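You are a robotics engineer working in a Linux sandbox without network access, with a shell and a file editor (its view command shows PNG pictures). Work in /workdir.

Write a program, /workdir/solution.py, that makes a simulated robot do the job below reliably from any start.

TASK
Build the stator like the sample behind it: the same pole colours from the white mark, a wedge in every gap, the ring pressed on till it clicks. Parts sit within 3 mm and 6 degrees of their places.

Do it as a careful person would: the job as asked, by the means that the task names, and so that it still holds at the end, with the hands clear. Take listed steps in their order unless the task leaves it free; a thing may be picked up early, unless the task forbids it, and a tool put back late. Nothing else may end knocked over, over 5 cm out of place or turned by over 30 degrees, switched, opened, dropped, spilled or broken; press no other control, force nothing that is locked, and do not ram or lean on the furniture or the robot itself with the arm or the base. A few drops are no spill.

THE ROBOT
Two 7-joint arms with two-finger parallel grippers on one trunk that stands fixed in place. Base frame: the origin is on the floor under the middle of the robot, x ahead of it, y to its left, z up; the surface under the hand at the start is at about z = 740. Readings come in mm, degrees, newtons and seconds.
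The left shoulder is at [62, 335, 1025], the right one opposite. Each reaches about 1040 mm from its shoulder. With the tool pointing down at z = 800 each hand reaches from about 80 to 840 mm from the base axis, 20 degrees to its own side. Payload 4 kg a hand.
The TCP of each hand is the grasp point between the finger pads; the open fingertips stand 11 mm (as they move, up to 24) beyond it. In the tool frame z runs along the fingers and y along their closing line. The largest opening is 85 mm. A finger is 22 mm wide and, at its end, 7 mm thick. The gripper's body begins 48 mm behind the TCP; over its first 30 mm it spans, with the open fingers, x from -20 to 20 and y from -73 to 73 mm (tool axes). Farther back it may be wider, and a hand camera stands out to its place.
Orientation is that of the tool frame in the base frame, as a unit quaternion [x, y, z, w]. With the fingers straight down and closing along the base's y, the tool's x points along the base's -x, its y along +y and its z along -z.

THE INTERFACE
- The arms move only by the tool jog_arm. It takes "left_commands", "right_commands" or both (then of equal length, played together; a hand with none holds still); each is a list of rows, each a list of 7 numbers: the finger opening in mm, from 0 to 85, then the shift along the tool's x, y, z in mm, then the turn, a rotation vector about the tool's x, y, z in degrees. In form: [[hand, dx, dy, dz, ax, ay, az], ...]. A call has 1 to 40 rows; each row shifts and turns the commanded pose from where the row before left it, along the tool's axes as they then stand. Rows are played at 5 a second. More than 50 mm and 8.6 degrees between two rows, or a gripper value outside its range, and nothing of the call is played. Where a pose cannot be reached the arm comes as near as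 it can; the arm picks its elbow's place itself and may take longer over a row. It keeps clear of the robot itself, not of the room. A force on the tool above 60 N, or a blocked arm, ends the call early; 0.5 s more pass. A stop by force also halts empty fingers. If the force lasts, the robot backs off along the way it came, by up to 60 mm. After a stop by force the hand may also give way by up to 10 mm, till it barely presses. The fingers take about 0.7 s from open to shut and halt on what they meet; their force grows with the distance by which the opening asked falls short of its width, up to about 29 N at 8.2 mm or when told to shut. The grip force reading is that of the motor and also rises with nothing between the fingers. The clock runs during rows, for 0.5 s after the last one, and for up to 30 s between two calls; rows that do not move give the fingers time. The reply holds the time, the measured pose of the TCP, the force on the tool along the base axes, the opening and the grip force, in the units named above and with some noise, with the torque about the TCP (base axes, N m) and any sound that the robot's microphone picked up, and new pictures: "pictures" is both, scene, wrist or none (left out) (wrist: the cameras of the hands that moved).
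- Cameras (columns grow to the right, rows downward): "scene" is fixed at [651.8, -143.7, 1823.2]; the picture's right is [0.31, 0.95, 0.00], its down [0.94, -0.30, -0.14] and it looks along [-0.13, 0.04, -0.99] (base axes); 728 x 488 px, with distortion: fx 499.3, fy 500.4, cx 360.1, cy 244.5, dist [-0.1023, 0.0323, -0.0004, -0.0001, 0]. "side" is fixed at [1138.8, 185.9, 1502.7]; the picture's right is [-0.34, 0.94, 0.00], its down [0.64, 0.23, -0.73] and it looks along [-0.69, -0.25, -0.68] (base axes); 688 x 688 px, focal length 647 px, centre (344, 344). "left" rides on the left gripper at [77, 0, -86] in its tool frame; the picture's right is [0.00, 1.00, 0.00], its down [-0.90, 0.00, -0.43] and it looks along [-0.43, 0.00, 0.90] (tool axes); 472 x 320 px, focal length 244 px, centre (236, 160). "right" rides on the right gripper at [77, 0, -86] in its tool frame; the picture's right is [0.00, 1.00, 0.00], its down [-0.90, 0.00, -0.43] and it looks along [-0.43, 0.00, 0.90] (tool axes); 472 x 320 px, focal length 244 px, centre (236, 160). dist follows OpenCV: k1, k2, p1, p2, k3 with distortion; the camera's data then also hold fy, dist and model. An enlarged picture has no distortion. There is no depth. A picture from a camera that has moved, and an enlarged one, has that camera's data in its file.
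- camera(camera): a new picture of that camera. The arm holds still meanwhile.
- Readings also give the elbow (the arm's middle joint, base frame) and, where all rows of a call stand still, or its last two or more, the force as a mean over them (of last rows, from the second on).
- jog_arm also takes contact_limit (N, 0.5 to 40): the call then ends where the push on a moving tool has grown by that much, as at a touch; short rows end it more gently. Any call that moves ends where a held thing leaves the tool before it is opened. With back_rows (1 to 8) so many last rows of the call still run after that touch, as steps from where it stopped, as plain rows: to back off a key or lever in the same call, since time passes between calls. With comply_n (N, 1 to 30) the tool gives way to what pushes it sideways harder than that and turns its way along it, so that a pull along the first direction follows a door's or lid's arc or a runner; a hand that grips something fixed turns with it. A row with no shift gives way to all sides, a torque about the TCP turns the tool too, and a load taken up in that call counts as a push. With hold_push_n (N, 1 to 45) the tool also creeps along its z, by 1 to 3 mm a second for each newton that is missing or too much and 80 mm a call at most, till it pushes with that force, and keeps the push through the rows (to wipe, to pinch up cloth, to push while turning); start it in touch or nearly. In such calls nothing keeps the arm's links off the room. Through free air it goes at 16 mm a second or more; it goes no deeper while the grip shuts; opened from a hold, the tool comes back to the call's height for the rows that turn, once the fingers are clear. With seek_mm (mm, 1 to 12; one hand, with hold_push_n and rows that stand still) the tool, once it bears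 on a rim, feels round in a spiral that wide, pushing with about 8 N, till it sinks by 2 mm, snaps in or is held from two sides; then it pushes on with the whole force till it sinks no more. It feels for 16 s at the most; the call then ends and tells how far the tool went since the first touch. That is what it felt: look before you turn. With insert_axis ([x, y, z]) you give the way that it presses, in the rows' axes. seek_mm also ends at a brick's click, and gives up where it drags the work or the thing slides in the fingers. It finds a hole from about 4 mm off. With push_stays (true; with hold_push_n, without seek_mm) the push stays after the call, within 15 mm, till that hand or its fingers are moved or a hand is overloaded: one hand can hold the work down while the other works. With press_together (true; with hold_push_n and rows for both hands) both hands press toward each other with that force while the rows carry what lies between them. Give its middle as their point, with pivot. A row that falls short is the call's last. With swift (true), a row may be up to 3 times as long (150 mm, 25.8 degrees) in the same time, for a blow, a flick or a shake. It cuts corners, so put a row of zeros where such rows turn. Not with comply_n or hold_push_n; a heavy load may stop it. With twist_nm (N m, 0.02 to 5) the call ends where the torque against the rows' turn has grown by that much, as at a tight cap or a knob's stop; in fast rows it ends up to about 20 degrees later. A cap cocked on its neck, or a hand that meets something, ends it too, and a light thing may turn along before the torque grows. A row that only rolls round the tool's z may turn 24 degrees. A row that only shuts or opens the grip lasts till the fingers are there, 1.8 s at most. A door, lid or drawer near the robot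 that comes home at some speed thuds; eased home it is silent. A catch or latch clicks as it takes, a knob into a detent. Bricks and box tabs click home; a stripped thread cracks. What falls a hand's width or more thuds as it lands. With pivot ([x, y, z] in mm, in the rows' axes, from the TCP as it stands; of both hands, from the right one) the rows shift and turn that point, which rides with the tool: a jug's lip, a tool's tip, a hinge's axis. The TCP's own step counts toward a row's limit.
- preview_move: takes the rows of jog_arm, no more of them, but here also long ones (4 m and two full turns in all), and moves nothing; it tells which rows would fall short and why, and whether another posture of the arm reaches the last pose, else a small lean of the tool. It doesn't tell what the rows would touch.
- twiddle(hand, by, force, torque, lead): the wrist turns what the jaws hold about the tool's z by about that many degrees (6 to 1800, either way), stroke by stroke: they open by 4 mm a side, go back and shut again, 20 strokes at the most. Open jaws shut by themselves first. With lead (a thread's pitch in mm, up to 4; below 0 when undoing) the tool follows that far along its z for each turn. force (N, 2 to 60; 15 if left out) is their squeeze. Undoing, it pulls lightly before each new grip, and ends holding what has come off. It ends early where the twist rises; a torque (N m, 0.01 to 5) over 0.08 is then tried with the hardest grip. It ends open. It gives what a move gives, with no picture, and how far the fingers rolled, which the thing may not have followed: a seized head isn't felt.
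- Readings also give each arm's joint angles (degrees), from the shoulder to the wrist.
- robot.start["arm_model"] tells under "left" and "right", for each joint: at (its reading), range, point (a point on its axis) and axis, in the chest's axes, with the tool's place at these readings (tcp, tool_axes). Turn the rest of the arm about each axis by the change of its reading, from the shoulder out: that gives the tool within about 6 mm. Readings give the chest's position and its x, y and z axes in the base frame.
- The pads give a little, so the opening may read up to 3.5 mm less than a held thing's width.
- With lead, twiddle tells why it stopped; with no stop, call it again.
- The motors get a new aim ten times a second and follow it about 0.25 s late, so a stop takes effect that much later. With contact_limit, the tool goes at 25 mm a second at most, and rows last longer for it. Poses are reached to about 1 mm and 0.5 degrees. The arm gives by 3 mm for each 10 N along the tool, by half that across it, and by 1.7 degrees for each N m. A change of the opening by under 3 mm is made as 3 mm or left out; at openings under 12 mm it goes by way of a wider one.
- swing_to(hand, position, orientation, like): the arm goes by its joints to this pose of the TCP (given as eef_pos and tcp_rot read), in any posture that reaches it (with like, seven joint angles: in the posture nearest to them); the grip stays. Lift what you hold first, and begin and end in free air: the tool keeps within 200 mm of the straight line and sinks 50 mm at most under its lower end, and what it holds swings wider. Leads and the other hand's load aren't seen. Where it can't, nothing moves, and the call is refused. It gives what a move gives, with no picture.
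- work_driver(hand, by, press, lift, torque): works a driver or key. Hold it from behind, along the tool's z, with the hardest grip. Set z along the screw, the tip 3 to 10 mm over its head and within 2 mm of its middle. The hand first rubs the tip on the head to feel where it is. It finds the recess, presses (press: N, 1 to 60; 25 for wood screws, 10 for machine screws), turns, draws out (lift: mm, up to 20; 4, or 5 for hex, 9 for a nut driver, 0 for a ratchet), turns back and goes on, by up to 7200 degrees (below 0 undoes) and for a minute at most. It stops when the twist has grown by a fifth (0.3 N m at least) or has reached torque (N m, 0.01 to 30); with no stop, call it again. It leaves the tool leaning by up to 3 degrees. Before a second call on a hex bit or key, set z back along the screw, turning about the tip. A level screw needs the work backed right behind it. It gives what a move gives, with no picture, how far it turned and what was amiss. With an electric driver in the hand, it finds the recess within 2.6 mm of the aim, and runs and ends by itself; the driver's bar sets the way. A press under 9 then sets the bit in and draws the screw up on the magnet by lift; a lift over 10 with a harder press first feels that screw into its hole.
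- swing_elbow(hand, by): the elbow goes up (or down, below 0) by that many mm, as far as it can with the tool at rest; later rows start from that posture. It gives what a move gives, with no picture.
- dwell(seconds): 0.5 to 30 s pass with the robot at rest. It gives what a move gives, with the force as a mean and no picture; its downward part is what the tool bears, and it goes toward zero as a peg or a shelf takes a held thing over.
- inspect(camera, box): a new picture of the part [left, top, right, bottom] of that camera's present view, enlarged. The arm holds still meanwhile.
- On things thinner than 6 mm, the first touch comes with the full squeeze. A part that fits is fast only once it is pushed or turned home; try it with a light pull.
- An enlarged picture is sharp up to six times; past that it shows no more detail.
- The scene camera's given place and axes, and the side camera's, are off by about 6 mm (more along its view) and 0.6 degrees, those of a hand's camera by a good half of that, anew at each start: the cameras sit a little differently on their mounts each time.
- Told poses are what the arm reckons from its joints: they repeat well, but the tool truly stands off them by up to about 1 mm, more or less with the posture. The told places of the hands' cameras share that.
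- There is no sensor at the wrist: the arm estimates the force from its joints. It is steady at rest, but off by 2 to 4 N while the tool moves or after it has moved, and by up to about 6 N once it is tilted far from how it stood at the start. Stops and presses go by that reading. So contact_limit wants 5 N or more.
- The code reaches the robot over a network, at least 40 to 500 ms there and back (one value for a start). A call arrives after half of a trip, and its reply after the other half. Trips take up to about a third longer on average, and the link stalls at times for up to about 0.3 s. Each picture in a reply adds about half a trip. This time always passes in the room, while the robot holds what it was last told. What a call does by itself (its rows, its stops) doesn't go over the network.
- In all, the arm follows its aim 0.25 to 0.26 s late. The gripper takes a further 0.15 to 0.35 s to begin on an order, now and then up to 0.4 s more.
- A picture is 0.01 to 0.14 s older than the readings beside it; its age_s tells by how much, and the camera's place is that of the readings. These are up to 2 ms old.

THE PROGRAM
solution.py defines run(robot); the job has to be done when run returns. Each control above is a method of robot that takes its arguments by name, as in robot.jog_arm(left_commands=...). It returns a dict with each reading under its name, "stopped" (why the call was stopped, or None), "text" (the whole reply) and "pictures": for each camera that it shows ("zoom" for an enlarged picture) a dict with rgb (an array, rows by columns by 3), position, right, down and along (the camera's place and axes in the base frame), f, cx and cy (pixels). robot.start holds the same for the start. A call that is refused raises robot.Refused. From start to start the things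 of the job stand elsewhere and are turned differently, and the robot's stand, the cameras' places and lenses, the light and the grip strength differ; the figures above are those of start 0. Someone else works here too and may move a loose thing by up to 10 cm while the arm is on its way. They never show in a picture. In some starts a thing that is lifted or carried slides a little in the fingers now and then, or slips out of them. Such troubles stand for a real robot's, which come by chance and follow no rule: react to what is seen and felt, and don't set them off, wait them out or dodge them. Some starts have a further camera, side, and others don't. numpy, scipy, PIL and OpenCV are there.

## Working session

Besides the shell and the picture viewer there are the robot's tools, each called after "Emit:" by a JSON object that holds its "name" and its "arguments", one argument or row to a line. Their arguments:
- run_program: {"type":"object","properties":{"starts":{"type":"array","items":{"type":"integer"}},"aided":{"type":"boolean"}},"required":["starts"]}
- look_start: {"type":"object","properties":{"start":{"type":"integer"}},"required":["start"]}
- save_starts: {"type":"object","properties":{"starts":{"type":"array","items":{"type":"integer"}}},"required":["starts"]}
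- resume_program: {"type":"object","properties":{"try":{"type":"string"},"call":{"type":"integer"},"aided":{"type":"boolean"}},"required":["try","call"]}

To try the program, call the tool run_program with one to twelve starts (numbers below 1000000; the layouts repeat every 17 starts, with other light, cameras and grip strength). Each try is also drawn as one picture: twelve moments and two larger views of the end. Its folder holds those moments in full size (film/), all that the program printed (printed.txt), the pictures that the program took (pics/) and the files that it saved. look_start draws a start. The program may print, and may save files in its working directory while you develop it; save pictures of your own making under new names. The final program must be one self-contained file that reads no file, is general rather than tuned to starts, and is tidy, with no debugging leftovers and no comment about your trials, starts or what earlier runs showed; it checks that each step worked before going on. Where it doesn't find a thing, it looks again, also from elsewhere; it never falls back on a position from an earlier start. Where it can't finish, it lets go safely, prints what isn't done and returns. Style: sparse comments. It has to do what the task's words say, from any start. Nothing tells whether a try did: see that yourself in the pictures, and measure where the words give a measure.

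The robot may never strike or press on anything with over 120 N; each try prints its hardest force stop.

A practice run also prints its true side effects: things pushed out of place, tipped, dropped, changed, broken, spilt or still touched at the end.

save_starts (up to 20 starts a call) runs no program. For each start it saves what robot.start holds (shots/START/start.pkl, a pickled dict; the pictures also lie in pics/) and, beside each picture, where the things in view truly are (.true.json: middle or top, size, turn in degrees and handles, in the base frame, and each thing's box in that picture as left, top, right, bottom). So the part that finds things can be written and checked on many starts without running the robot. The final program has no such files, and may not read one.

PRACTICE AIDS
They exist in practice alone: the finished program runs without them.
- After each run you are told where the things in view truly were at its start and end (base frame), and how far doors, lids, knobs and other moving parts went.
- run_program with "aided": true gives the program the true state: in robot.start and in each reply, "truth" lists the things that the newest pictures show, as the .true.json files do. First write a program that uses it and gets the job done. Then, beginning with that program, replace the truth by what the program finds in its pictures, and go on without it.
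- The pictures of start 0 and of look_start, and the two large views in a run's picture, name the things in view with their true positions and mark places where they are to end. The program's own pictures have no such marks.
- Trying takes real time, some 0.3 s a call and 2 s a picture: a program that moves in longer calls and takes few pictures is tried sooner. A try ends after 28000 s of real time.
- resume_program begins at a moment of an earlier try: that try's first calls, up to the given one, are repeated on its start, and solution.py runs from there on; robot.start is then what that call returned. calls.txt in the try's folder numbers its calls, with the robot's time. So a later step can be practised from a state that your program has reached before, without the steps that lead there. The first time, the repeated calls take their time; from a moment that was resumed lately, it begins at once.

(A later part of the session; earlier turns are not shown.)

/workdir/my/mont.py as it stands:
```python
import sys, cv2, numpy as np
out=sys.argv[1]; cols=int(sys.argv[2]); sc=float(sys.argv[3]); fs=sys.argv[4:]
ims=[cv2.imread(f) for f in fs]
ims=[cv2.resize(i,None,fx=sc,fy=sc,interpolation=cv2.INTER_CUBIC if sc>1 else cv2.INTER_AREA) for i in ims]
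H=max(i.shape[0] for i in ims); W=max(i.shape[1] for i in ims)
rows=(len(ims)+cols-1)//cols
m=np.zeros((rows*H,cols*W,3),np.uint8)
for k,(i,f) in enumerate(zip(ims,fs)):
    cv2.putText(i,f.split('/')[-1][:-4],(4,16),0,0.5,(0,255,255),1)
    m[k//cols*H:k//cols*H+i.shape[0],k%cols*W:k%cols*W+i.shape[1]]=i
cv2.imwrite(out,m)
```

Emit:
{"name": "run_program", "arguments": {
  "starts": [1,2,13,14],
  "aided": true
}}

```text
start 1: the program ran to its end; ended at 519 s after 251 calls; force stops 0; side effects: none; picture: runs/014_start1/film.png
truly, at the start (base frame, mm): red pole middle [784.0, 124.0, 773.0], turned -62.0 degrees; coil wedge middle [639.0, -301.0, 766.0], turned 65.0 degrees; yellow pole middle [715.0, -49.0, 773.0], turned 40.0 degrees; coil wedge middle [491.0, -334.0, 766.0], turned -87.0 degrees; blue pole middle [489.0, 201.0, 773.0], turned 156.0 degrees; coil wedge middle [504.0, -433.0, 766.0], turned -141.0 degrees; red pole middle [629.0, 214.0, 773.0], turned 97.0 degrees; coil wedge middle [580.0, -314.0, 766.0], turned 8.0 degrees; yellow pole middle [781.0, -9.0, 773.0], turned -95.0 degrees; coil wedge middle [587.0, -401.0, 766.0], turned 62.0 degrees; blue pole middle [576.0, -23.0, 773.0], turned 161.0 degrees; coil wedge middle [606.0, -500.0, 766.0], turned -89.0 degrees; locking ring middle [741.0, -461.0, 756.0], turned 177.0 degrees
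truly, at the end (base frame, mm): red pole middle [608.0, -170.0, 787.0], turned -180.0 degrees; coil wedge middle [609.0, -143.0, 780.0], turned 150.0 degrees; yellow pole middle [631.0, -211.0, 787.0], turned -120.0 degrees; coil wedge middle [608.0, -197.0, 780.0], turned -150.0 degrees; blue pole middle [631.0, -128.0, 787.0], turned 121.0 degrees; coil wedge middle [655.0, -224.0, 780.0], turned -88.0 degrees; red pole middle [703.0, -170.0, 787.0], turned 0.0 degrees; coil wedge middle [700.0, -197.0, 780.0], turned -29.0 degrees; yellow pole middle [679.0, -128.0, 787.0], turned 60.0 degrees; coil wedge middle [700.0, -144.0, 780.0], turned 30.0 degrees; blue pole middle [678.0, -211.0, 787.0], turned -58.0 degrees; coil wedge middle [655.0, -116.0, 780.0], turned 90.0 degrees; locking ring middle [655.0, -170.0, 817.0], turned -90.0 degrees
ure [0.02, 0.2, 0.25, 0.12, 0.11, -0.08] 0.72 0.99 H [0.26, 0.01, -0.26, -0.01, -0.0, -0.06] 0.84 22.8 [1.6 0.7 0.2]
  down True 31.9 [-0.6, 0.07, 32.14, 0.06, 0.1, 0.28] [ 2.1 -0.1  1.5] 22.8 
  seated [-0.13, -0.14, 0.18, 0.06, -0.12, -0.13] 0.99 ERR [0.8, 0.3, -1.1] 1 tilt 0 []
wedge to -90 by right from [ 611. -493.] t 402.5
  locate wedge [605.27, -498.03, 738.87, 0.02, -0.0, -86.73] 0.87 0.14 ERR [-0.7, 2.0, -1.1] 2 tilt 0
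  plan 0.0 w 23.2 tilt 0 twist -55 85
  hover [605.52, -499.25, 738.62, 0.02, -0.01, -88.52] 0.79 0.89 ERR [-0.5, 0.7, -1.4] 0 tilt 0
  grip 22.8 [1.  0.8 1.7] [0.24, 0.19, 0.57, -0.07, -0.1, -0.01]
  measure [0.92, 0.02, -0.11, -0.28, -0.14, -1.1] 0.75 0.94 H [-0.14, -0.04, -0.56, -0.0, 0.01, -0.04] 0.83 22.8 [ 1.7 -0.3  1.1]
  down True 32.1 [0.38, 0.55, 31.53, -0.14, -0.22, 0.06] [2.3 2.1 2.6] 22.8 
  seated [0.2, -0.05, 0.15, -0.0, 0.23, 0.0] 1.0 ERR [-0.3, 0.5, -1.5] 0 tilt 0 []
wedge to -30 by right from [ 641. -296.] t 434.1
  locate wedge [638.73, -300.16, 738.55, 0.0, -0.01, 63.79] 0.93 0.16 ERR [-0.3, 0.8, -1.5] -1 tilt 0
  plan 0.0 w 23.2 tilt 0 twist -105 -34
  hover [638.87, -300.7, 738.37, 0.01, 0.01, 64.95] 0.97 0.93 ERR [-0.1, 0.3, -1.6] -0 tilt 0
  grip 22.8 [0.2 2.  1.2] [0.71, 0.14, -0.18, -0.31, -0.01, 0.01]
  measure [0.39, -0.74, -0.19, -0.45, -0.03, 0.33] 0.97 1.02 H [-0.24, -0.21, -0.07, -0.0, 0.01, -0.03] 0.81 22.8 [ 0.7 -1.   1.6]
  down True 31.5 [0.48, 0.52, 31.74, 0.29, -0.16, 0.4] [0.5 1.9 1.3] 22.8 
  seated [-0.07, 0.06, 0.23, 0.01, -0.03, -0.03] 1.0 ERR [-0.5, 0.2, -0.9] 0 tilt 0 []
ring to 90 by right from [ 741. -456.] t 462.9
  locate ring [741.41, -459.84, 738.19, -0.04, -0.04, 176.94] 0.86 ERR [0.4, 1.1, -2.3] -0 tilt 0
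  plan 0.0 w 22.0 tilt 0 twist -7 67
  hover [741.19, -460.3, 738.49, -0.03, -0.03, 176.36] 0.7 1.0 ERR [0.2, 0.7, -2.0] -1 tilt 0
  grip 22.0 [0.7 0.9 0.3] [-1.37, 0.78, 0.34, 0.21, 0.09, 0.14]
  measure [0.54, 0.06, -0.11, -0.0, 0.72, 0.12] 0.98 1.0 H [0.05, -0.38, -0.31, -0.0, 0.0, -0.03] 0.73 22.0 [ 1.1  0.8 -0.3]
  down True 2 [0.97, -0.09, 1.72, 0.18, 0.0, -0.33] [ 1.3  0.  -0.3] 22.0 
  seated [0.09, 0.39, 0.63, 0.14, 0.05, 0.1] 0.99 ERR [0.1, 0.8, -2.0] 0 tilt 0 []
heard [[], []]
  press right 0 -114
  press left 18 119
  touch left [654.4 -91.2 858.6] [ 0.   0.2 -0.3]
  touch right [ 654.8 -240.9  857.7] [-0.4  0.8  0.5]
  push 22 left [655.2 -91.7 857.4] [-7.2 11.3 18.9] ['heard: snap']
  push 22 right [ 655.2 -240.7  855.8] [-8.5 -0.8 22.2] ['heard: snap']
CLICK True

start 2: the program ran to its end; ended at 488 s after 230 calls; force stops 0; side effects: none; picture: runs/014_start2/film.png
truly, at the start (base frame, mm): red pole middle [605.0, 231.0, 773.0], turned -109.0 degrees; coil wedge middle [391.0, -169.0, 766.0], turned 96.0 degrees; yellow pole middle [413.0, 184.0, 773.0], turned 44.0 degrees; coil wedge middle [395.0, -219.0, 766.0], turned -49.0 degrees; blue pole middle [407.0, 348.0, 773.0], turned -156.0 degrees; coil wedge middle [409.0, -288.0, 766.0], turned 156.0 degrees; red pole middle [650.0, 361.0, 773.0], turned 69.0 degrees; coil wedge middle [462.0, -147.0, 766.0], turned -21.0 degrees; yellow pole middle [634.0, 140.0, 773.0], turned -71.0 degrees; coil wedge middle [476.0, -263.0, 766.0], turned -101.0 degrees; blue pole middle [411.0, 261.0, 773.0], turned -167.0 degrees; coil wedge middle [542.0, -242.0, 766.0], turned -142.0 degrees; locking ring middle [679.0, -287.0, 756.0], turned -84.0 degrees; sample stator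 middle [837.0, 131.0, 815.0], turned -122.0 degrees
truly, at the end (base frame, mm): red pole middle [603.0, -20.0, 787.0], turned 0.0 degrees; coil wedge middle [602.0, -47.0, 780.0], turned -30.0 degrees; yellow pole middle [531.0, -61.0, 787.0], turned -120.0 degrees; coil wedge middle [555.0, -74.0, 780.0], turned -89.0 degrees; blue pole middle [578.0, -61.0, 787.0], turned -60.0 degrees; coil wedge middle [508.0, -47.0, 780.0], turned -149.0 degrees; red pole middle [507.0, -20.0, 787.0], turned 180.0 degrees; coil wedge middle [555.0, 34.0, 780.0], turned 90.0 degrees; yellow pole middle [579.0, 21.0, 787.0], turned 60.0 degrees; coil wedge middle [602.0, 7.0, 780.0], turned 31.0 degrees; blue pole middle [531.0, 21.0, 787.0], turned 121.0 degrees; coil wedge middle [508.0, 7.0, 780.0], turned 150.0 degrees; locking ring middle [555.0, -20.0, 817.0], turned 90.0 degrees
0.22, -0.8, -0.15, -0.4, -0.39, -0.31] 0.63 1.0 H [0.25, 0.04, 0.25, 0.0, -0.01, -0.01] 0.91 22.8 [-0.8  1.7 -1. ]
  down True 30.3 [-0.16, -0.19, 29.89, -0.56, -0.07, 0.12] [3.1 1.  1.4] 22.8 
  seated [0.11, 0.01, -0.1, -0.01, 0.14, 0.12] 0.99 ERR [-1.2, -0.1, 0.6] -1 tilt 0 []
wedge to -90 by right from [ 465. -152.] t 375.0
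  locate wedge [461.54, -146.79, 740.55, -0.0, 0.01, -21.43] 0.86 0.1 ERR [-0.5, 0.2, 0.5] -0 tilt 0
  plan 0.0 w 23.2 tilt 0 twist -31 69
  hover [461.81, -146.69, 740.42, -0.0, 0.01, -22.38] 0.83 0.9 ERR [-0.2, 0.3, 0.4] -1 tilt 0
  grip 22.8 [0.7 1.4 0. ] [-0.34, 0.27, -0.53, -0.11, -0.11, 0.05]
  measure [0.01, -0.03, -0.29, -0.17, 0.83, -0.4] 0.69 0.96 H [0.34, -0.02, -0.11, -0.01, 0.0, 0.01] 0.88 22.8 [ 1.2  1.4 -0.6]
  down True 30.9 [0.31, -0.33, 30.66, -0.03, 0.15, 0.15] [0.8 1.1 0.3] 22.8 
  seated [0.25, -0.19, 0.06, 0.13, 0.27, -0.08] 1.0 ERR [-0.5, 0.1, 0.4] -0 tilt 0 []
wedge to -30 by right from [ 542. -242.] t 404.4
  locate wedge [540.44, -241.39, 740.55, -0.0, 0.01, -139.93] 0.91 0.12 ERR [-1.6, 0.6, 0.6] 2 tilt 0
  plan 0.0 w 23.2 tilt 0 twist 44 -52
  hover [541.33, -241.25, 740.5, 0.01, 0.0, -141.2] 0.91 0.93 ERR [-0.7, 0.8, 0.5] 1 tilt 0
  grip 22.8 [0.9 1.3 0.9] [-0.26, -0.36, -0.15, -0.03, -0.16, -0.17]
  measure [-0.82, 0.41, 0.17, 0.54, 1.02, 0.61] 0.94 0.97 H [-0.05, 0.31, -0.04, -0.0, -0.0, 0.04] 0.86 22.8 [-0.6  0.8 -0.3]
  down True 31.9 [0.2, 0.35, 31.55, -0.04, -0.03, 0.03] [ 0.   2.3 -0.1] 22.8 
  seated [0.17, -0.08, 0.74, 0.08, 0.12, -0.0] 1.0 ERR [0.0, -0.1, 1.2] -0 tilt 0 []
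ring to 90 by right from [ 682. -292.] t 429.5
  locate ring [679.2, -287.27, 741.87, 0.02, 0.02, 96.11] 0.65 ERR [0.2, -0.3, 1.4] -180 tilt 0
  plan 0.0 w 22.0 tilt 0 twist -110 49
  hover [678.37, -287.49, 741.49, 0.02, 0.02, 95.7] 0.93 1.0 ERR [-0.6, -0.5, 1.0] 180 tilt 0
  grip 22.0 [0.1 1.3 0.5] [0.13, 0.16, -0.82, -0.13, -0.01, 0.1]
  measure [0.7, -0.37, -0.25, -0.37, 0.83, 0.11] 0.96 1.0 H [0.04, -0.26, -0.36, -0.0, -0.0, -0.01] 0.81 22.0 [-0.4  2.1 -0.6]
  down True 2 [0.12, 0.37, 2.92, -0.23, -0.09, -0.02] [ 1.2 -1.2  0.2] 22.0 
  seated [-0.33, 0.02, 2.22, -0.09, 0.15, -0.01] 0.93 ERR [-0.5, 0.6, 1.0] 180 tilt 0 []
heard [[], []]
  press right 6 -128
  press left 12 114
  touch left [554.6  55.6 859.3] [-0.2 -0.1  0.1]
  touch right [554.7 -93.8 859.7] [-0.3  2.4  1.7]
  push 22 left [555.2  54.8 857.1] [-5.7  6.9 20.7] ['heard: snap']
  push 22 right [555.1 -93.8 856. ] [-5.5 -2.2 22.7] ['heard: snap']
CLICK True

start 13: the program ran to its end; ended at 491 s after 235 calls; force stops 0; side effects: none; picture: runs/014_start13/film.png
truly, at the start (base frame, mm): red pole middle [740.0, 278.0, 773.0], turned -76.0 degrees; coil wedge middle [542.0, -183.0, 766.0], turned -55.0 degrees; yellow pole middle [611.0, 193.0, 773.0], turned -4.0 degrees; coil wedge middle [490.0, -216.0, 766.0], turned -46.0 degrees; blue pole middle [622.0, 327.0, 773.0], turned -68.0 degrees; coil wedge middle [507.0, -313.0, 766.0], turned -52.0 degrees; red pole middle [806.0, 301.0, 773.0], turned 115.0 degrees; coil wedge middle [641.0, -212.0, 766.0], turned 0.0 degrees; yellow pole middle [699.0, 154.0, 773.0], turned 113.0 degrees; coil wedge middle [669.0, -314.0, 766.0], turned 120.0 degrees; blue pole middle [537.0, 126.0, 773.0], turned -172.0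 degrees; coil wedge middle [545.0, -256.0, 766.0], turned -153.0 degrees; locking ring middle [798.0, -234.0, 756.0], turned -78.0 degrees
truly, at the end (base frame, mm): red pole middle [607.0, -20.0, 787.0], turned 180.0 degrees; coil wedge middle [702.0, 7.0, 780.0], turned 30.0 degrees; yellow pole middle [631.0, -61.0, 787.0], turned -119.0 degrees; coil wedge middle [655.0, -73.0, 780.0], turned -89.0 degrees; blue pole middle [631.0, 22.0, 787.0], turned 120.0 degrees; coil wedge middle [608.0, -47.0, 780.0], turned -150.0 degrees; red pole middle [703.0, -20.0, 787.0], turned 0.0 degrees; coil wedge middle [655.0, 34.0, 780.0], turned 89.0 degrees; yellow pole middle [679.0, 21.0, 787.0], turned 59.0 degrees; coil wedge middle [608.0, 7.0, 780.0], turned 150.0 degrees; blue pole middle [678.0, -61.0, 787.0], turned -59.0 degrees; coil wedge middle [701.0, -47.0, 780.0], turned -30.0 degrees; locking ring middle [655.0, -20.0, 817.0], turned -90.0 degrees
sure [0.77, -0.25, -0.33, -1.02, -0.42, 0.33] 0.65 0.9 H [-0.17, 0.02, 0.24, 0.0, 0.0, -0.01] 0.87 23.2 [ 0.3 -1.2  1.1]
  down True 31.0 [0.29, 0.21, 29.96, -0.17, -0.01, 0.42] [ 0.3 -0.7  1.8] 23.2 
  seated [0.24, 0.11, 0.37, -0.09, 0.27, 0.01] 0.88 ERR [0.2, 0.3, -0.0] 0 tilt 0 []
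wedge to -90 by right from [ 642. -206.] t 383.9
  locate wedge [641.48, -212.29, 739.31, -0.0, 0.0, 0.41] 0.92 0.16 ERR [0.5, -0.3, -0.7] 0 tilt 0
  plan 0.3 w 23.2 tilt 8 twist -60 15
  hover [641.48, -212.41, 739.15, 0.0, 0.0, 1.7] 0.79 0.89 ERR [0.5, -0.4, -0.9] 2 tilt 0
  grip 22.8 [ 2.3 -0.2  2.3] [-0.81, 0.39, 0.09, -0.08, 0.18, 0.13]
  measure [0.14, -0.29, 0.02, 0.18, -0.42, 0.42] 0.69 0.85 H [-0.26, -0.16, -0.03, -0.0, -0.0, 0.01] 0.86 22.8 [ 0.4  0.2 -0.2]
  down True 31.7 [0.29, -0.01, 31.1, -0.02, -0.18, -0.27] [1.6 1.7 0.5] 22.8 
  seated [0.2, 0.16, -0.23, -0.15, 0.19, -0.14] 1.0 ERR [0.3, 0.2, -0.9] 1 tilt 0 []
wedge to -30 by right from [ 664. -304.] t 413.1
  locate wedge [668.67, -313.91, 739.65, 0.01, 0.0, 119.14] 0.85 0.07 ERR [-0.3, 0.1, -0.4] -1 tilt 0
  plan 0.0 w 23.2 tilt 0 twist -48 -47
  hover [669.15, -314.29, 739.49, 0.0, 0.01, 119.77] 0.93 0.9 ERR [0.2, -0.3, -0.5] -0 tilt 0
  grip 22.8 [-0.1  0.7  1.7] [0.74, -1.11, -0.56, -0.16, 0.28, 0.04]
  measure [-0.19, -0.12, 0.43, 1.19, 1.3, -0.09] 0.95 0.86 H [-0.36, 0.15, 0.03, -0.0, -0.0, 0.03] 0.86 22.8 [ 0.9 -1.6 -0.8]
  down True 31.8 [0.07, -0.5, 31.32, 0.21, -0.1, -0.0] [ 0.1 -0.8  0.9] 22.8 
  seated [-0.05, 0.07, 0.75, 0.02, -0.06, -0.01] 0.93 ERR [1.3, -0.4, 0.2] 0 tilt 0 []
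ring to 90 by right from [ 797. -232.] t 440.2
  locate ring [797.82, -234.02, 740.3, 0.02, -0.02, 101.93] 0.83 ERR [-0.2, -0.0, -0.2] 180 tilt 0
  plan 2.3 w 14.0 tilt 16 twist -17 -52
  hover [798.4, -233.14, 740.28, 0.02, -0.01, 101.83] 0.82 1.0 ERR [0.4, 0.9, -0.2] 180 tilt 0
  grip 14.0 [-1.3  0.9  4.2] [0.51, -0.65, -0.45, 0.19, 0.22, -0.21]
  measure [0.26, 0.05, -0.59, 0.06, 0.93, 0.06] 0.93 1.0 H [-0.3, 0.01, 0.01, -0.0, 0.0, 0.01] 0.93 14.0 [-0.4  0.1  1. ]
  down True 2 [-0.03, -0.12, 2.51, -0.31, 0.14, 0.01] [0.6 1.  2. ] 14.0 
  seated [-0.07, -0.06, 1.65, 0.15, 0.5, -0.13] 0.81 ERR [0.8, 0.1, -0.3] 180 tilt 0 []
heard [[], []]
  press right 6 -124
  press left 6 127
  touch left [656.   55.  859.2] [-0.9 -0.4  1.9]
  touch right [656.6 -94.4 857.8] [0.1 0.1 2.7]
  push 22 left [656.6  55.  856.9] [-7.1  5.2 20.7] ['heard: snap']
  push 22 right [656.5 -93.5 856.4] [-6.6 -5.1 21.7] ['heard: snap']
CLICK True

start 14: the program ran to its end; ended at 271 s after 126 calls; force stops 0; side effects: pole is still touched; picture: runs/014_start14/film.png
truly, at the start (base frame, mm): red pole middle [712.0, 163.0, 773.0], turned -51.0 degrees; coil wedge middle [515.0, -314.0, 766.0], turned -58.0 degrees; yellow pole middle [499.0, -15.0, 773.0], turned 24.0 degrees; coil wedge middle [508.0, -393.0, 766.0], turned -20.0 degrees; blue pole middle [500.0, 153.0, 773.0], turned -162.0 degrees; coil wedge middle [597.0, -500.0, 766.0], turned 167.0 degrees; red pole middle [666.0, 228.0, 773.0], turned 102.0 degrees; coil wedge middle [649.0, -322.0, 766.0], turned -106.0 degrees; yellow pole middle [602.0, 75.0, 773.0], turned -55.0 degrees; coil wedge middle [565.0, -351.0, 766.0], turned 116.0 degrees; blue pole middle [530.0, 63.0, 773.0],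 turned -174.0 degrees; coil wedge middle [673.0, -407.0, 766.0], turned 76.0 degrees; locking ring middle [849.0, -299.0, 756.0], turned -44.0 degrees
truly, at the end (base frame, mm): red pole middle [602.0, -122.0, 839.0], turned 178.0 degrees; coil wedge middle [515.0, -314.0, 766.0], turned -58.0 degrees; yellow pole middle [631.0, -161.0, 787.0], turned -119.0 degrees; coil wedge middle [508.0, -393.0, 766.0], turned -20.0 degrees; blue pole middle [500.0, 153.0, 773.0], turned -162.0 degrees; coil wedge middle [597.0, -500.0, 766.0], turned 167.0 degrees; red pole middle [702.0, -120.0, 787.0], turned 0.0 degrees; coil wedge middle [649.0, -322.0, 766.0], turned -106.0 degrees; yellow pole middle [679.0, -79.0, 787.0], turned 60.0 degrees; coil wedge middle [565.0, -351.0, 766.0], turned 116.0 degrees; blue pole middle [679.0, -162.0, 787.0], turned -60.0 degrees; coil wedge middle [673.0, -407.0, 766.0], turned 76.0 degrees; locking ring middle [849.0, -299.0, 756.0], turned -44.0 degrees; sample stator middle [847.0, 19.0, 815.0], turned -92.0 degrees
0.28, -0.13, 0.12, -0.09] 0.94 0.88 H [0.29, 0.1, 0.04, 0.0, -0.0, -0.02] 0.92 25.1 [-1.1  0.9 -1.7]
  down True 2 [-0.06, -3.11, 3.46, -0.7, 0.15, -0.07] [ 6.  -0.2 -0.1] 25.1 
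  seated [0.04, -0.14, 0.41, 0.12, -0.02, 0.05] 0.99 ERR [-2.3, 0.4, 0.6] -0 tilt 0 []
red to 0 by left from [704. 164.] t 223.3
  locate red [709.0, 163.58, 740.44, 0.01, 0.01, -51.32] 0.92 0.07 ERR [-3.0, 0.6, 0.4] -0 tilt 0
  plan 0.9 w 24.8 tilt 8 twist 72 -38
  hover [709.93, 164.03, 740.38, 0.0, 0.01, -51.11] 0.96 0.92 ERR [-2.1, 1.0, 0.4] -0 tilt 0
  grip 25.1 [-4.1  1.   2.7] [-0.1, 0.59, -1.84, 0.23, 0.24, 0.26]
  measure [-0.34, -0.18, 0.74, -0.31, 0.15, 0.12] 0.55 0.8 H [-0.16, 0.17, 0.18, -0.01, 0.0, 0.04] 0.88 25.1 [-0.8  1.4 -1.6]
  down False 2 [0.1, -0.23, 53.44, -0.31, 0.04, 0.0] [-0.8  1.1  0.1] 25.1 ["stopped in row 9 (left hand): the force on the tool changed by as much as was asked; the commanded pose now lies on the row's line, as far along as the tool got"]
  measure [-0.91, 0.02, 0.39, -0.21, 0.65, 0.65] 0.64 0.78 H [-0.19, 0.1, 0.07, -0.01, 0.0, 0.0] 0.87 25.1 [-0.6  0.7 -2.7]
  down False 2 [-0.99, -0.2, 53.47, 0.05, 0.16, 0.24] [-1.1  1.6  1.6] 25.1 ["stopped in row 11 (left hand): the force on the tool changed by as much as was asked; the commanded pose now lies on the row's line, as far along as the tool got"]
  measure [-0.62, -0.89, 0.41, 0.27, 0.28, 0.29] 0.6 0.75 H [-0.23, 0.25, 0.13, -0.01, 0.01, 0.03] 0.84 25.1 [-0.6 -1.   0. ]
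  down False 2 [0.54, 0.67, 53.33, 0.4, 0.1, -0.49] [-0.2  1.   1. ] 25.1 ["stopped in row 10 (left hand): the force on the tool changed by as much as was asked; the commanded pose now lies on the row's line, as far along as the tool got"]
  measure [-0.54, -0.5, 0.26, 0.01, 0.49, -0.1] 0.64 0.76 H [-0.3, 0.03, 0.36, -0.0, 0.01, 0.02] 0.85 25.1 [-1.1  1.2 -0.4]
  down False 2 [0.19, -0.86, 53.11, -0.41, -0.09, -0.09] [ 0.3  0.1 -1.4] 25.7 ["stopped in row 11 (left hand): the force on the tool changed by as much as was asked; the commanded pose now lies on the row's line, as far along as the tool got"]
  measure [-0.35, -0.24, -0.03, 0.36, 0.24, 0.19] 0.59 0.74 H [-0.32, 0.11, -0.01, -0.01, 0.01, 0.04] 0.89 25.7 [-1.2  1.4 -1. ]
  down False 2 [0.04, -0.33, 52.67, 0.44, -0.34, 0.14] [0.5 1.2 2.3] 25.7 ["stopped in row 11 (left hand): the force on the tool changed by as much as was asked; the commanded pose now lies on the row's line, as far along as the tool got"]
TROUBLE the red pole does not go in [(25.7, []), (34.6, [])]
```

```bash
cd /workdir/runs/014_start14; grep -v "view\|survey" printed.txt | sed -n 1,44p | cut -c1-200; python ../../my/mont.py ../../my/a.png 2 0.62 $(ls d*hover* | tail -1) $(ls d*held* | tail -6 | head -3)
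```

```text
left housing [653.16, -119.14, 807.02, 0.13, -0.03, -0.09] 0.85 mount [2.65, 2.17, 1.82, 0.22, 0.3, -0.33]
right housing [654.44, -119.56, 806.89, 0.13, 0.02, -0.4] 0.87 mount [-0.14, 2.27, -0.48, 0.15, 0.13, 0.07]
mark 179.59720671698904
sample [845.65, 18.43, 801.24, 0.01, -0.01, 0.0] 0.68 176.0
[[0.97, 0.0, 0.0], [0.0, 1.0, 0.0], [0.0, 0.0, 0.98], [1.0, 0.0, 0.0], [0.0, 0.99, 0.0], [0.0, 0.0, 0.89]]
['red', 'yellow', 'blue', 'red', 'yellow', 'blue']
blue to 120 by right from [522.  64.] t 76.6
  locate blue [529.31, 63.2, 740.51, 0.0, 0.0, -176.26] 0.83 0.28 ERR [-0.7, 0.2, 0.5] -2 tilt 0
  plan 1.8 w 24.8 tilt 0 twist -142 -1
  hover [530.37, 63.25, 740.69, 0.0, -0.0, -174.97] 0.97 0.88 ERR [0.4, 0.2, 0.7] -1 tilt 0
  grip 25.1 [1.7 0.  3.2] [-0.39, 0.43, -0.9, 0.09, -0.24, 0.08]
  measure [-1.49, 0.17, -0.41, -0.07, 1.08, -0.11] 0.98 0.89 H [-0.25, -0.06, 0.17, 0.0, -0.01, -0.03] 0.94 25.1 [ 1.   0.7 -1.3]
  down True 2 [-0.07, 1.02, 2.2, 0.19, -0.22, 0.32] [ 3.1 -1.5  1.5] 25.1 
  seated [0.31, 0.28, 0.72, -0.16, 0.14, -0.33] 0.97 ERR [-0.6, 1.5, 0.7] -1 tilt 0 []
red to 180 by left from [664. 230.] t 40.0
  locate red [662.5, 226.81, 739.83, 0.0, -0.0, 101.9] 0.93 0.04 ERR [-3.5, -1.2, -0.2] -0 tilt 0
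  plan 6.1 w 24.8 tilt 32 twist 46 -52
  hover [663.19, 227.04, 739.86, 0.0, -0.0, 101.86] 1.0 0.95 ERR [-2.8, -1.0, -0.1] -0 tilt 0
  grip 25.1 [-0.3  0.   0.9] [0.25, -0.69, -0.14, 0.18, -0.13, -0.38]
  measure [-0.32, -0.35, -0.26, 0.44, -0.45, 0.22] 0.9 0.97 H [-0.08, -0.28, -0.04, -0.0, -0.0, 0.05] 0.89 25.1 [ 0.6  0.9 -3. ]
  down True 2 [1.34, 0.28, 2.76, -0.43, -0.33, 0.05] [ 1.6 -2.4 -2.7] 25.1 
  seated [-0.12, 0.09, 0.73, -0.09, -0.22, -0.05] 1.0 ERR [-2.0, 1.3, 0.7] -0 tilt 0 []
yellow to 60 by right from [500. -23.] t 112.3
  locate yellow [497.05, -15.37, 740.09, 0.0, -0.0, 22.86] 0.87 0.07 ERR [-2.0, -0.4, 0.1] -1 tilt 0
  plan 0.0 w 24.8 tilt 0 twist 62 -62
  hover [497.3, -14.63, 740.05, 0.0, 0.0, 23.56] 0.96 0.9 ERR [-1.7, 0.4, 0.0] -0 tilt 0
  grip 25.1 [ 0.9 -0.6  3.8] [0.11, -0.18, 0.06, -0.1, 0.06, 0.05]
  measure [0.45, -0.29, 0.09, 0.24, -0.28, -0.57] 0.88 0.94 H [-0.16, 0.41, -0.1, 0.0, -0.0, -0.06] 0.95 25.1 [ 0.5 -0.9 -1.6]
  down False 2 [0.56, 1.32, 37.43, 0.56, -0.08, -0.09] [ 2.4 -1.5 -1.6] 25.1 ["stopped in row 13 (right hand): the force on the tool changed by as much as was asked; the commanded pose now lies on the
  measure [-0.08, -0.11, 0.02, 0.09, -0.08, 0.05] 0.91 0.94 H [-0.34, 0.41, 0.02, -0.0, -0.0, -0.08] 0.93 25.1 [ 1.4 -1.  -0.5]
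  down False 2 [-1.77, -0.93, 38.94, -0.13, 0.1, 0.36] [ 1.2 -2.4  0.5] 25.1 ["stopped in row 13 (right hand): the force on the tool changed by as much as was asked; the commanded pose now lies on the
  measure [1.57, -0.86, -0.01, -0.19, -1.37, -0.07] 0.93 0.98 H [-0.18, 0.48, 0.19, -0.0, 0.0, -0.05] 0.96 25.1 [ 3.1  0.3 -1. ]
  down True 2 [0.02, 0.49, 2.14, 0.17, -0.07, -0.11] [ 3.7 -2.7  1.1] 25.1 
  seated [0.06, 0.29, -0.02, -0.07, 0.06, 0.28] 0.99 ERR [0.0, 0.2, -0.0] -1 tilt 0 []
yellow to -120 by left from [597.  77.] t 147.9
   off [-1.9, -0.57, -2.02, 0.22, -0.38, -0.18]
  locate yellow [599.38, 75.81, 740.5, -0.0, 0.0, -55.27] 0.93 0.09 ERR [-2.6, 0.8, 0.5] -0 tilt 0
  plan 1.3 w 24.8 tilt 16 twist -112 19
  hover [599.63, 75.57, 740.55, -0.0, 0.0, -55.59] 0.99 0.9 ERR [-2.4, 0.6, 0.6] -1 tilt 0
  grip 25.1 [-1.2  1.1  2.6] [0.79, -0.61, -0.2, 0.16, 0.06, 0.27]
  measure [-0.09, 0.2, -0.28, -0.13, 0.12, -0.09] 0.94 0.88 H [0.29, 0.1, 0.04, 0.0, -0.0, -0.02] 0.92 25.1 [-1.1  0.9 -1.7]
  down True 2 [-0.06, -3.11, 3.46, -0.7, 0.15, -0.07] [ 6.  -0.2 -0.1] 25.1 
  seated [0.04, -0.14, 0.41, 0.12, -0.02, 0.05] 0.99 ERR [-2.3, 0.4, 0.6] -0 tilt 0 []
red to 0 by left from [704. 164.] t 223.3
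```

View /workdir/my/a.png

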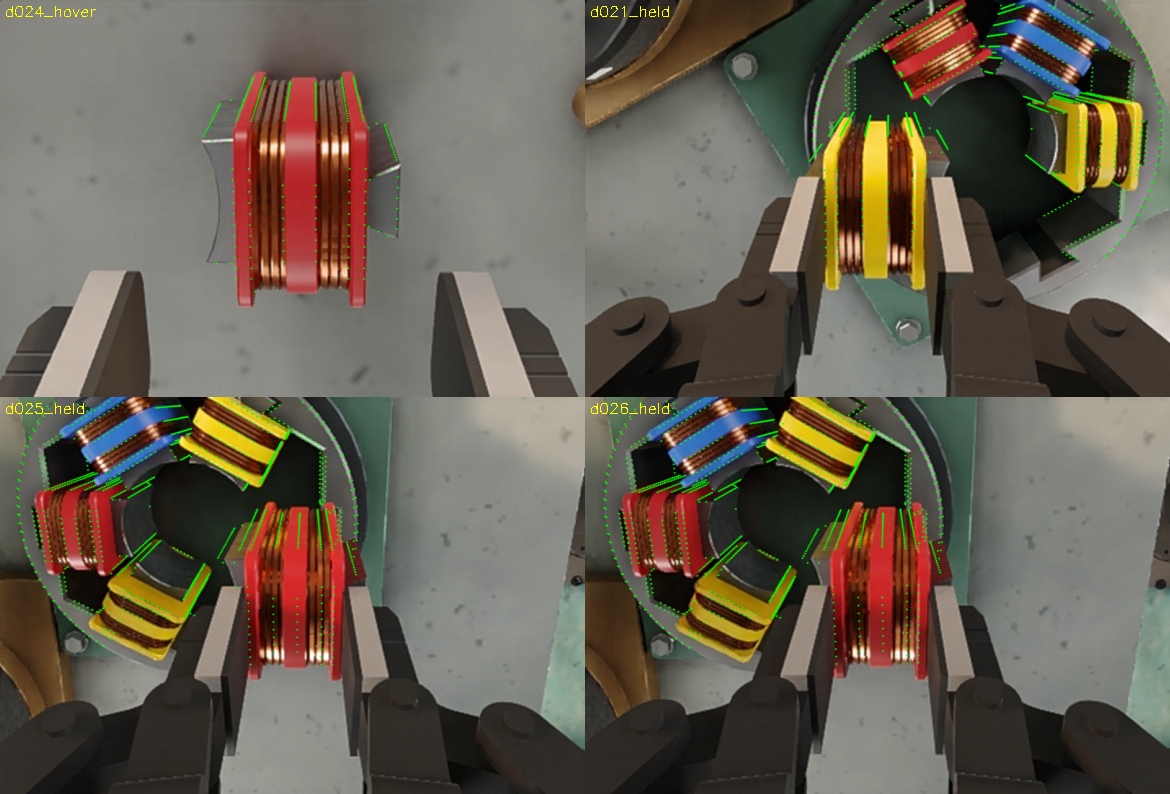

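```bash
cd /workdir && ls && cat build.sh && wc -l src/*.py && cat src/a_geom.py src/b_vision.py
```

```text
__pycache__
build.sh
my
pics
runs
shots
solution.py
src
start0
#!/bin/bash
cd /workdir; cat src/{a_geom,b_vision,b2_find,c_arm,dbg,d_plan,e_job}.py "$@" > solution.py; python -m py_compile solution.py
  221 src/a_geom.py
  290 src/b2_find.py
  107 src/b_vision.py
  137 src/c_arm.py
   61 src/d_plan.py
   20 src/dbg.py
  397 src/e_job.py
   45 src/exp1.py
   52 src/exp2.py
   14 src/x_resume.py
 1344 total
"""Builds a six-pole stator after the sample: poles, wedges, locking ring. Units: mm, degrees, N."""
import cv2
import numpy as np
from scipy.ndimage import gaussian_filter1d
from scipy.spatial import ConvexHull
from scipy.spatial.transform import Rotation

TABLE_Z = 740.0
SAFE_Z = TABLE_Z + 84     # above all loose parts and the seated poles
RIM = 67.0            # top of the housing over the table
POLE_H, POLE_W, POLE_T = 66.0, 36.6, 24.8
CORE_LOW, CORE_TOP = 13.0, 53.0
WEDGE_H, WEDGE_L = 52.0, 26.4
RING_OUT, RING_IN, RING_H, SKIRT = 80.2, 62.8, 12.5, 7.0
TAB_R, TAB_T, TAB_W, TAB_TOP = 71.5, 14.0, 22.0, 30.5
BORE, HOUSING_R = 60.0, 76.2
POLE_R, WEDGE_R = 47.0, 53.6      # seats, from the housing's axis
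RING_SEAT = 5.8                   # foot of the seated ring under the housing's top
UP = np.array([0.0, 0.0, 1.0])


class Trouble(Exception):
    """A step did not work out."""


# ---------------------------------------------------------------- frames

def frame(p=(0, 0, 0), turn=(0, 0, 0)):
    T = np.eye(4)
    T[:3, :3] = Rotation.from_rotvec(turn, degrees=True).as_matrix()
    T[:3, 3] = p
    return T


def spin(yaw, p=(0, 0, 0)):
    return frame(p, (0, 0, yaw))


def inv(T):
    return np.linalg.inv(T)


def carry(T, points):
    return np.asarray(points, float) @ T[:3, :3].T + T[:3, 3]


def shifted(T, by):
    return frame(by) @ T


def raised(T, dz):
    return frame((0, 0, dz)) @ T


def at_height(T, z):
    return raised(T, z - T[2, 3])


def turn_of(T):
    return Rotation.from_matrix(T[:3, :3]).as_rotvec(degrees=True)


def yaw_of(T):
    return np.degrees(np.arctan2(T[1, 0], T[0, 0]))


def tilt_of(T):
    return np.degrees(np.arccos(min(1.0, abs(T[2, 2]))))


def wrap(angle, period=360):
    return (angle + period / 2) % period - period / 2


def unit(v):
    return v / (np.linalg.norm(v, axis=-1, keepdims=True) + 1e-12)


def heading(angle):
    a = np.radians(angle)
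    return np.stack([np.cos(a), np.sin(a), 0 * a], -1)


def bearing(v):
    return np.degrees(np.arctan2(v[1], v[0]))


def apart(a, b):
    return np.hypot(a[0] - b[0], a[1] - b[1])


def gap(A, B):
    """Distance and angle between two frames."""
    return np.linalg.norm(A[:3, 3] - B[:3, 3]), np.linalg.norm(turn_of(inv(A) @ B))


# ---------------------------------------------------------------- shapes

def prism(outline, low, high, axis=2):
    return np.vstack([np.insert(np.array(outline, float), axis, h, axis=1) for h in (low, high)])


def block(x, y, z):
    return prism([(x[0], y[0]), (x[1], y[0]), (x[1], y[1]), (x[0], y[1])], *z)


def rounded(inset, radius):
    w, h = POLE_W / 2 - inset - radius, POLE_H / 2 - inset - radius
    return [heading(90.0 * k + a)[:2] * radius + (sx * w, sy * h + POLE_H / 2)
            for k, (sx, sy) in enumerate([(1, 1), (-1, 1), (-1, -1), (1, -1)]) for a in (0, 45, 90)]


def grown(outline, by):
    edge = unit(np.roll(outline, -1, 0) - outline)
    n = edge[:, ::-1] * (1, -1)
    m = np.roll(n, 1, 0)
    return outline + by * (n + m) / (1 + (n * m).sum(1))[:, None]


def loop(points):
    return list(zip(points, np.roll(points, -1, 0)))


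def prism_edges(solid, shortest=0.0):
    low, high = np.split(solid, 2)
    return [e for e in loop(low) + loop(high) + list(zip(low, high)) if np.linalg.norm(e[1] - e[0]) > shortest]


def circle(radius, z, step=5.0):
    return heading(np.arange(0, 360, step)) * radius + (0, 0, z)


class Shape:
    """Convex solids (each coloured or not) and points along the edges that show in a picture."""

    def __init__(self, solids, edges, coloured=None, spacing=2.5):
        self.solids = solids
        self.coloured = coloured or [True] * len(solids)
        self.planes = [np.unique(ConvexHull(s).equations.round(6), axis=0) for s in solids]
        self.corners = np.vstack(solids)
        points, tangents = [], []
        for a, b in edges:
            n = max(1, int(np.linalg.norm(b - a) / spacing))
            points.append(a + (0.08 + 0.84 * (np.arange(n) + 0.5) / n)[:, None] * (b - a))
            tangents.append(np.tile(unit(b - a), (n, 1)))
        self.points, self.tangents = (np.vstack(points), np.vstack(tangents)) if edges else (None, None)

    def hides(self, T, eye, points, margin=-0.15):
        back = inv(T)
        points, eye = carry(back, points), carry(back, eye)
        hidden = np.zeros(len(points), bool)
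        for planes in self.planes:
            start = points @ planes[:, :3].T + planes[:, 3] - margin
            slope = (eye - points) @ planes[:, :3].T + 1e-9
            t = -start / slope
            hidden |= np.where(slope < 0, t, 0).max(1) < np.where(slope > 0, t, 1).min(1)
        return hidden


def pole_shape():
    t = POLE_T / 2
    flanges = [prism(rounded(0.25, 3.5), s * (t - 3), s * t, 0) for s in (1, -1)]
    band = prism(rounded(0.8, 7), -3.1, 3.1, 0)
    coil = prism(rounded(1.8, 6), 3 - t, t - 3, 0)
    tail = prism([(t, -4.25), (t + 7.35, -8), (t + 7.35, 8), (t, 4.25)], CORE_LOW, CORE_TOP)
    shoes = [prism([(-t, 0), (-t, s * 13.1), (-t - 7.4, s * 13.1), (-t - 4.6, s * 5), (-t - 4.3, 0)], CORE_LOW, CORE_TOP)
             for s in (1, -1)]
    edges = [e for s in flanges + [band] for e in prism_edges(s, 12)] + prism_edges(tail)
    edges += [e for s in shoes for e in prism_edges(s) if min(abs(e[0][1]), abs(e[1][1])) > 13]
    return Shape(flanges + [coil, tail] + shoes, edges, [True] * 3 + [False] * 3)


def wedge_shape():
    h = WEDGE_L / 2
    outline = np.array([(-h, -1.64), (7.24, -13.36), (h, -3.3), (h, 3.3), (7.24, 13.36), (-h, 1.64)])
    body, ends = prism(outline, 1.4, WEDGE_H - 1.4), prism(grown(outline, -1.25), 0, WEDGE_H)
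    return Shape([np.vstack([body, ends])], prism_edges(body) + loop(ends[:6]) + loop(ends[6:]), spacing=1.5)


def ring_shape():
    arcs = [np.vstack([heading(np.array([a, a + 15.0])) * r + (0, 0, z)
                       for r, z in [(RING_IN + 0.5, SKIRT), (RING_IN + 0.5, RING_H), (RING_OUT - 1, RING_H),
                                    (RING_OUT, RING_H - 1), (RING_OUT, 0), (HOUSING_R, 0)]])
            for a in range(0, 360, 15)]
    tabs = [block((s * TAB_R - 6.8, s * TAB_R + 6.8), (-10.6, 10.6), (RING_H, TAB_TOP - 0.7)) for s in (1, -1)]
    rims = [(RING_OUT, 0), (RING_OUT, RING_H - 1.1), (RING_IN, RING_H - 0.6), (RING_IN, SKIRT)]
    edges = [e for r, z in rims for e in loop(circle(r, z, 3))]
    return Shape(arcs + tabs, edges + [e for t in tabs for e in prism_edges(t)[4:]])


def housing_shape():
    """Origin in the middle of its top, x towards a slot."""
    corner = BORE * np.tan(np.pi / 6)
    side = np.array([(BORE, -corner, 0), (BORE, -5.05, 0), (67.25, -8.25, 0), (67.25, 8.25, 0), (BORE, 5.05, 0)])
    bore = np.vstack([carry(spin(60 * k), side) for k in range(6)])[:, :2]
    wall, top = prism(bore, -40, -1.5), prism(grown(bore, 1.35), 0, 0)[:30]
    edges = loop(top) + loop(wall[30:]) + [e for i, e in enumerate(loop(wall[:30])) if i % 5 in (0, 4)]
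    edges += [(wall[i], wall[i + 30]) for i in range(30) if i % 5 in (1, 4)]
    edges += loop(circle(HOUSING_R - 1.4, 0, 3)) + loop(circle(HOUSING_R, -1.4, 3))
    solids = []
    for k in range(6):
        for s in (1, -1):
            plan = np.array([(BORE, 5.05), (67.25, 8.25), (67.25, 0), (76, 0), (73.5, 19.7), (65.8, 38), (BORE, corner)])
            for part in (plan[[0, 1, 4, 5, 6]], plan[[1, 2, 3, 4]]):
                solids.append(carry(spin(60 * k), prism(part * (1, s), -40, -1.5)))
    return Shape(solids, edges)


def hand_shape(opening):
    """Fingers and knuckles in the tool frame."""
    w, tip = opening / 2, fingertip(opening)
    return Shape([block((-x, x), (s * y0, s * y1), z) for s in (1, -1) for x, y0, y1, z in
                  [(11, w, w + 7.5, (tip - 38, tip)), (14, w + 2, w + 22, (-40, tip - 24)), (20, 0, 73, (-80, tip - 48))]], [])


def fingertip(opening):
    """How far the fingertips stand beyond the TCP."""
    return np.interp(opening, [0, 25, 45, 65, 85], [24, 23.3, 21.3, 17.4, 11])


POLE, WEDGE, RING, HOUSING = pole_shape(), wedge_shape(), ring_shape(), housing_shape()


# ---------------------------------------------------------------- pictures

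class View:
    def __init__(self, picture, mount=np.eye(4)):
        self.rgb = picture['rgb']
        self.f, self.centre = picture['f'], np.array([picture['cx'], picture['cy']])
        u, _, v = np.linalg.svd(np.array([picture['right'], picture['down'], picture['along']]).T)
        self.told = frame(picture['position'])
        self.told[:3, :3] = u @ v
        self.T = self.told @ mount
        self.tone = np.sqrt(self.rgb.astype(np.float32))
        self.screens = []     # (shape, pose) of what may stand in the way

    @property
    def eye(self):
        return self.T[:3, 3]

    def project(self, points):
        d = (np.asarray(points, float) - self.eye) @ self.T[:3, :3]
        return self.f * d[..., :2] / np.maximum(d[..., 2:], 1) + self.centre

    def scale(self, points):
        return self.f / np.maximum((np.asarray(points, float) - self.eye) @ self.T[:3, 2], 1)

    def ray(self, uv):
        d = (np.asarray(uv, float) - self.centre) / self.f
        return np.concatenate([d, np.ones_like(d[..., :1])], -1) @ self.T[:3, :3].T

    def ground(self, uv, z):
        d = self.ray(uv)
        return self.eye + d * ((z - self.eye[2]) / d[..., 2:])

    def inside(self, uv, margin=3):
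        return ((uv > margin) & (uv < np.array(self.rgb.shape[1::-1]) - margin)).all(-1)

    def shows(self, points, screens=()):
        seen = self.inside(self.project(points))
        for shape, T in list(screens) + self.screens:
            seen[seen] = ~shape.hides(T, self.eye, points[seen], 0.5)
        return seen

    def edges(self, points, tangents, spread):
        """For each point, the plane through the eye and the nearest picture edge, and that edge's strength."""
        uv, scale = self.project(points), self.scale(points)
        along = unit(self.project(points + tangents) - uv)
        across = along[:, ::-1] * (1, -1)
        sigma = np.maximum(spread * scale, 0.8)
        reach = int(2.5 * sigma.max() + 3)
        k = np.arange(-reach, reach + 0.1, 0.5)
        strip = uv[:, None] + across[:, None] * k[:, None]
        profile = sum(sample(self.tone, strip + along[:, None] * s, cv2.INTER_CUBIC) for s in (-1.5, 0, 1.5)) / 3
        g = 2 * np.linalg.norm(gaussian_filter1d(profile, 1.2, axis=1, order=1), axis=2)
        peak = (g >= np.roll(g, 1, 1)) & (g > np.roll(g, -1, 1))
        peak[:, :2] = peak[:, -2:] = False
        merit = peak * np.minimum(g, 0.5) * np.exp(-0.5 * (k / sigma[:, None]) ** 2)
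        rows, i = np.arange(len(uv)), merit.argmax(1).clip(1, len(k) - 2)
        a, b, c = g[rows, i - 1], g[rows, i], g[rows, i + 1]
        hit = uv + across * (k[i] + (0.25 * (a - c) / (a - 2 * b + c - 1e-9)).clip(-0.5, 0.5))[:, None]
        return unit(np.cross(self.ray(hit), self.ray(hit + along))), np.minimum(b * peak[rows, i] / 0.4, 1)


def sample(image, uv, how=cv2.INTER_LINEAR):
    uv = (uv - 0.5).astype(np.float32)
    flat = uv if uv.ndim == 3 else uv[:, None]
    out = cv2.remap(image, flat[..., 0], flat[..., 1], how, borderMode=cv2.BORDER_REPLICATE)
    return out if uv.ndim == 3 else out[:, 0]


def nudge(x):
    return frame(x[:3], x[3:])


def fit(shape, T, views, loose, spreads, loose_mount=None, screens=()):
    """Moves T, in its own axes and as far as `loose` allows, till the shape's edges lie on those in the views.

    With loose_mount the camera's mounting is solved too. Returns the pose, the share of edges met and the mount."""
    start = T
    prior = np.r_[loose, [1e-6] * 6 if loose_mount is None else loose_mount].astype(float) ** -2
    x = np.zeros(12)
    base = [inv(v.told) @ v.T for v in views]
    for spread in spreads:
        found = []
        for v in views:
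            points, tangents = carry(T, shape.points), shape.tangents @ T[:3, :3].T
            seen = v.shows(points, screens) & (abs((unit(points - v.eye) * tangents).sum(1)) < 0.965)
            seen[seen] = ~shape.hides(T, v.eye, points[seen])
            if seen.sum() < 12:
                return start, 0.0, base[0]
            normals, strength = v.edges(points[seen], tangents[seen], spread)
            found.append((shape.points[seen], normals @ v.T[:3, :3], strength))
        for _ in range(3):
            rows, errors, strengths = [], [], []
            for v, (local, normals, strength) in zip(views, found):
                to_eye = inv(v.T) @ T
                seen, own = carry(to_eye, local), normals @ to_eye[:3, :3]
                errors.append((normals * seen).sum(1))
                rows.append(np.hstack([own, np.radians(np.cross(local, own)), -normals, -np.radians(np.cross(seen, normals))]))
                strengths.append(strength)
            J, r, s = np.vstack(rows), np.concatenate(errors), np.concatenate(strengths)
            w = s / (1 + (2 * r / spread) ** 2) / (1.5 * spread + 0.5) ** 2
            x -= np.linalg.solve(J.T @ (J * w[:, None]) + np.diag(prior), J.T @ (w * r) + prior * x)
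            T = start @ nudge(x[:6])
            for v, mount in zip(views, base):
                v.T = v.told @ mount @ nudge(x[6:])
    return T, float(np.mean(s * (abs(r) < max(0.45, spreads[-1])))), base[0] @ nudge(x[6:])
```

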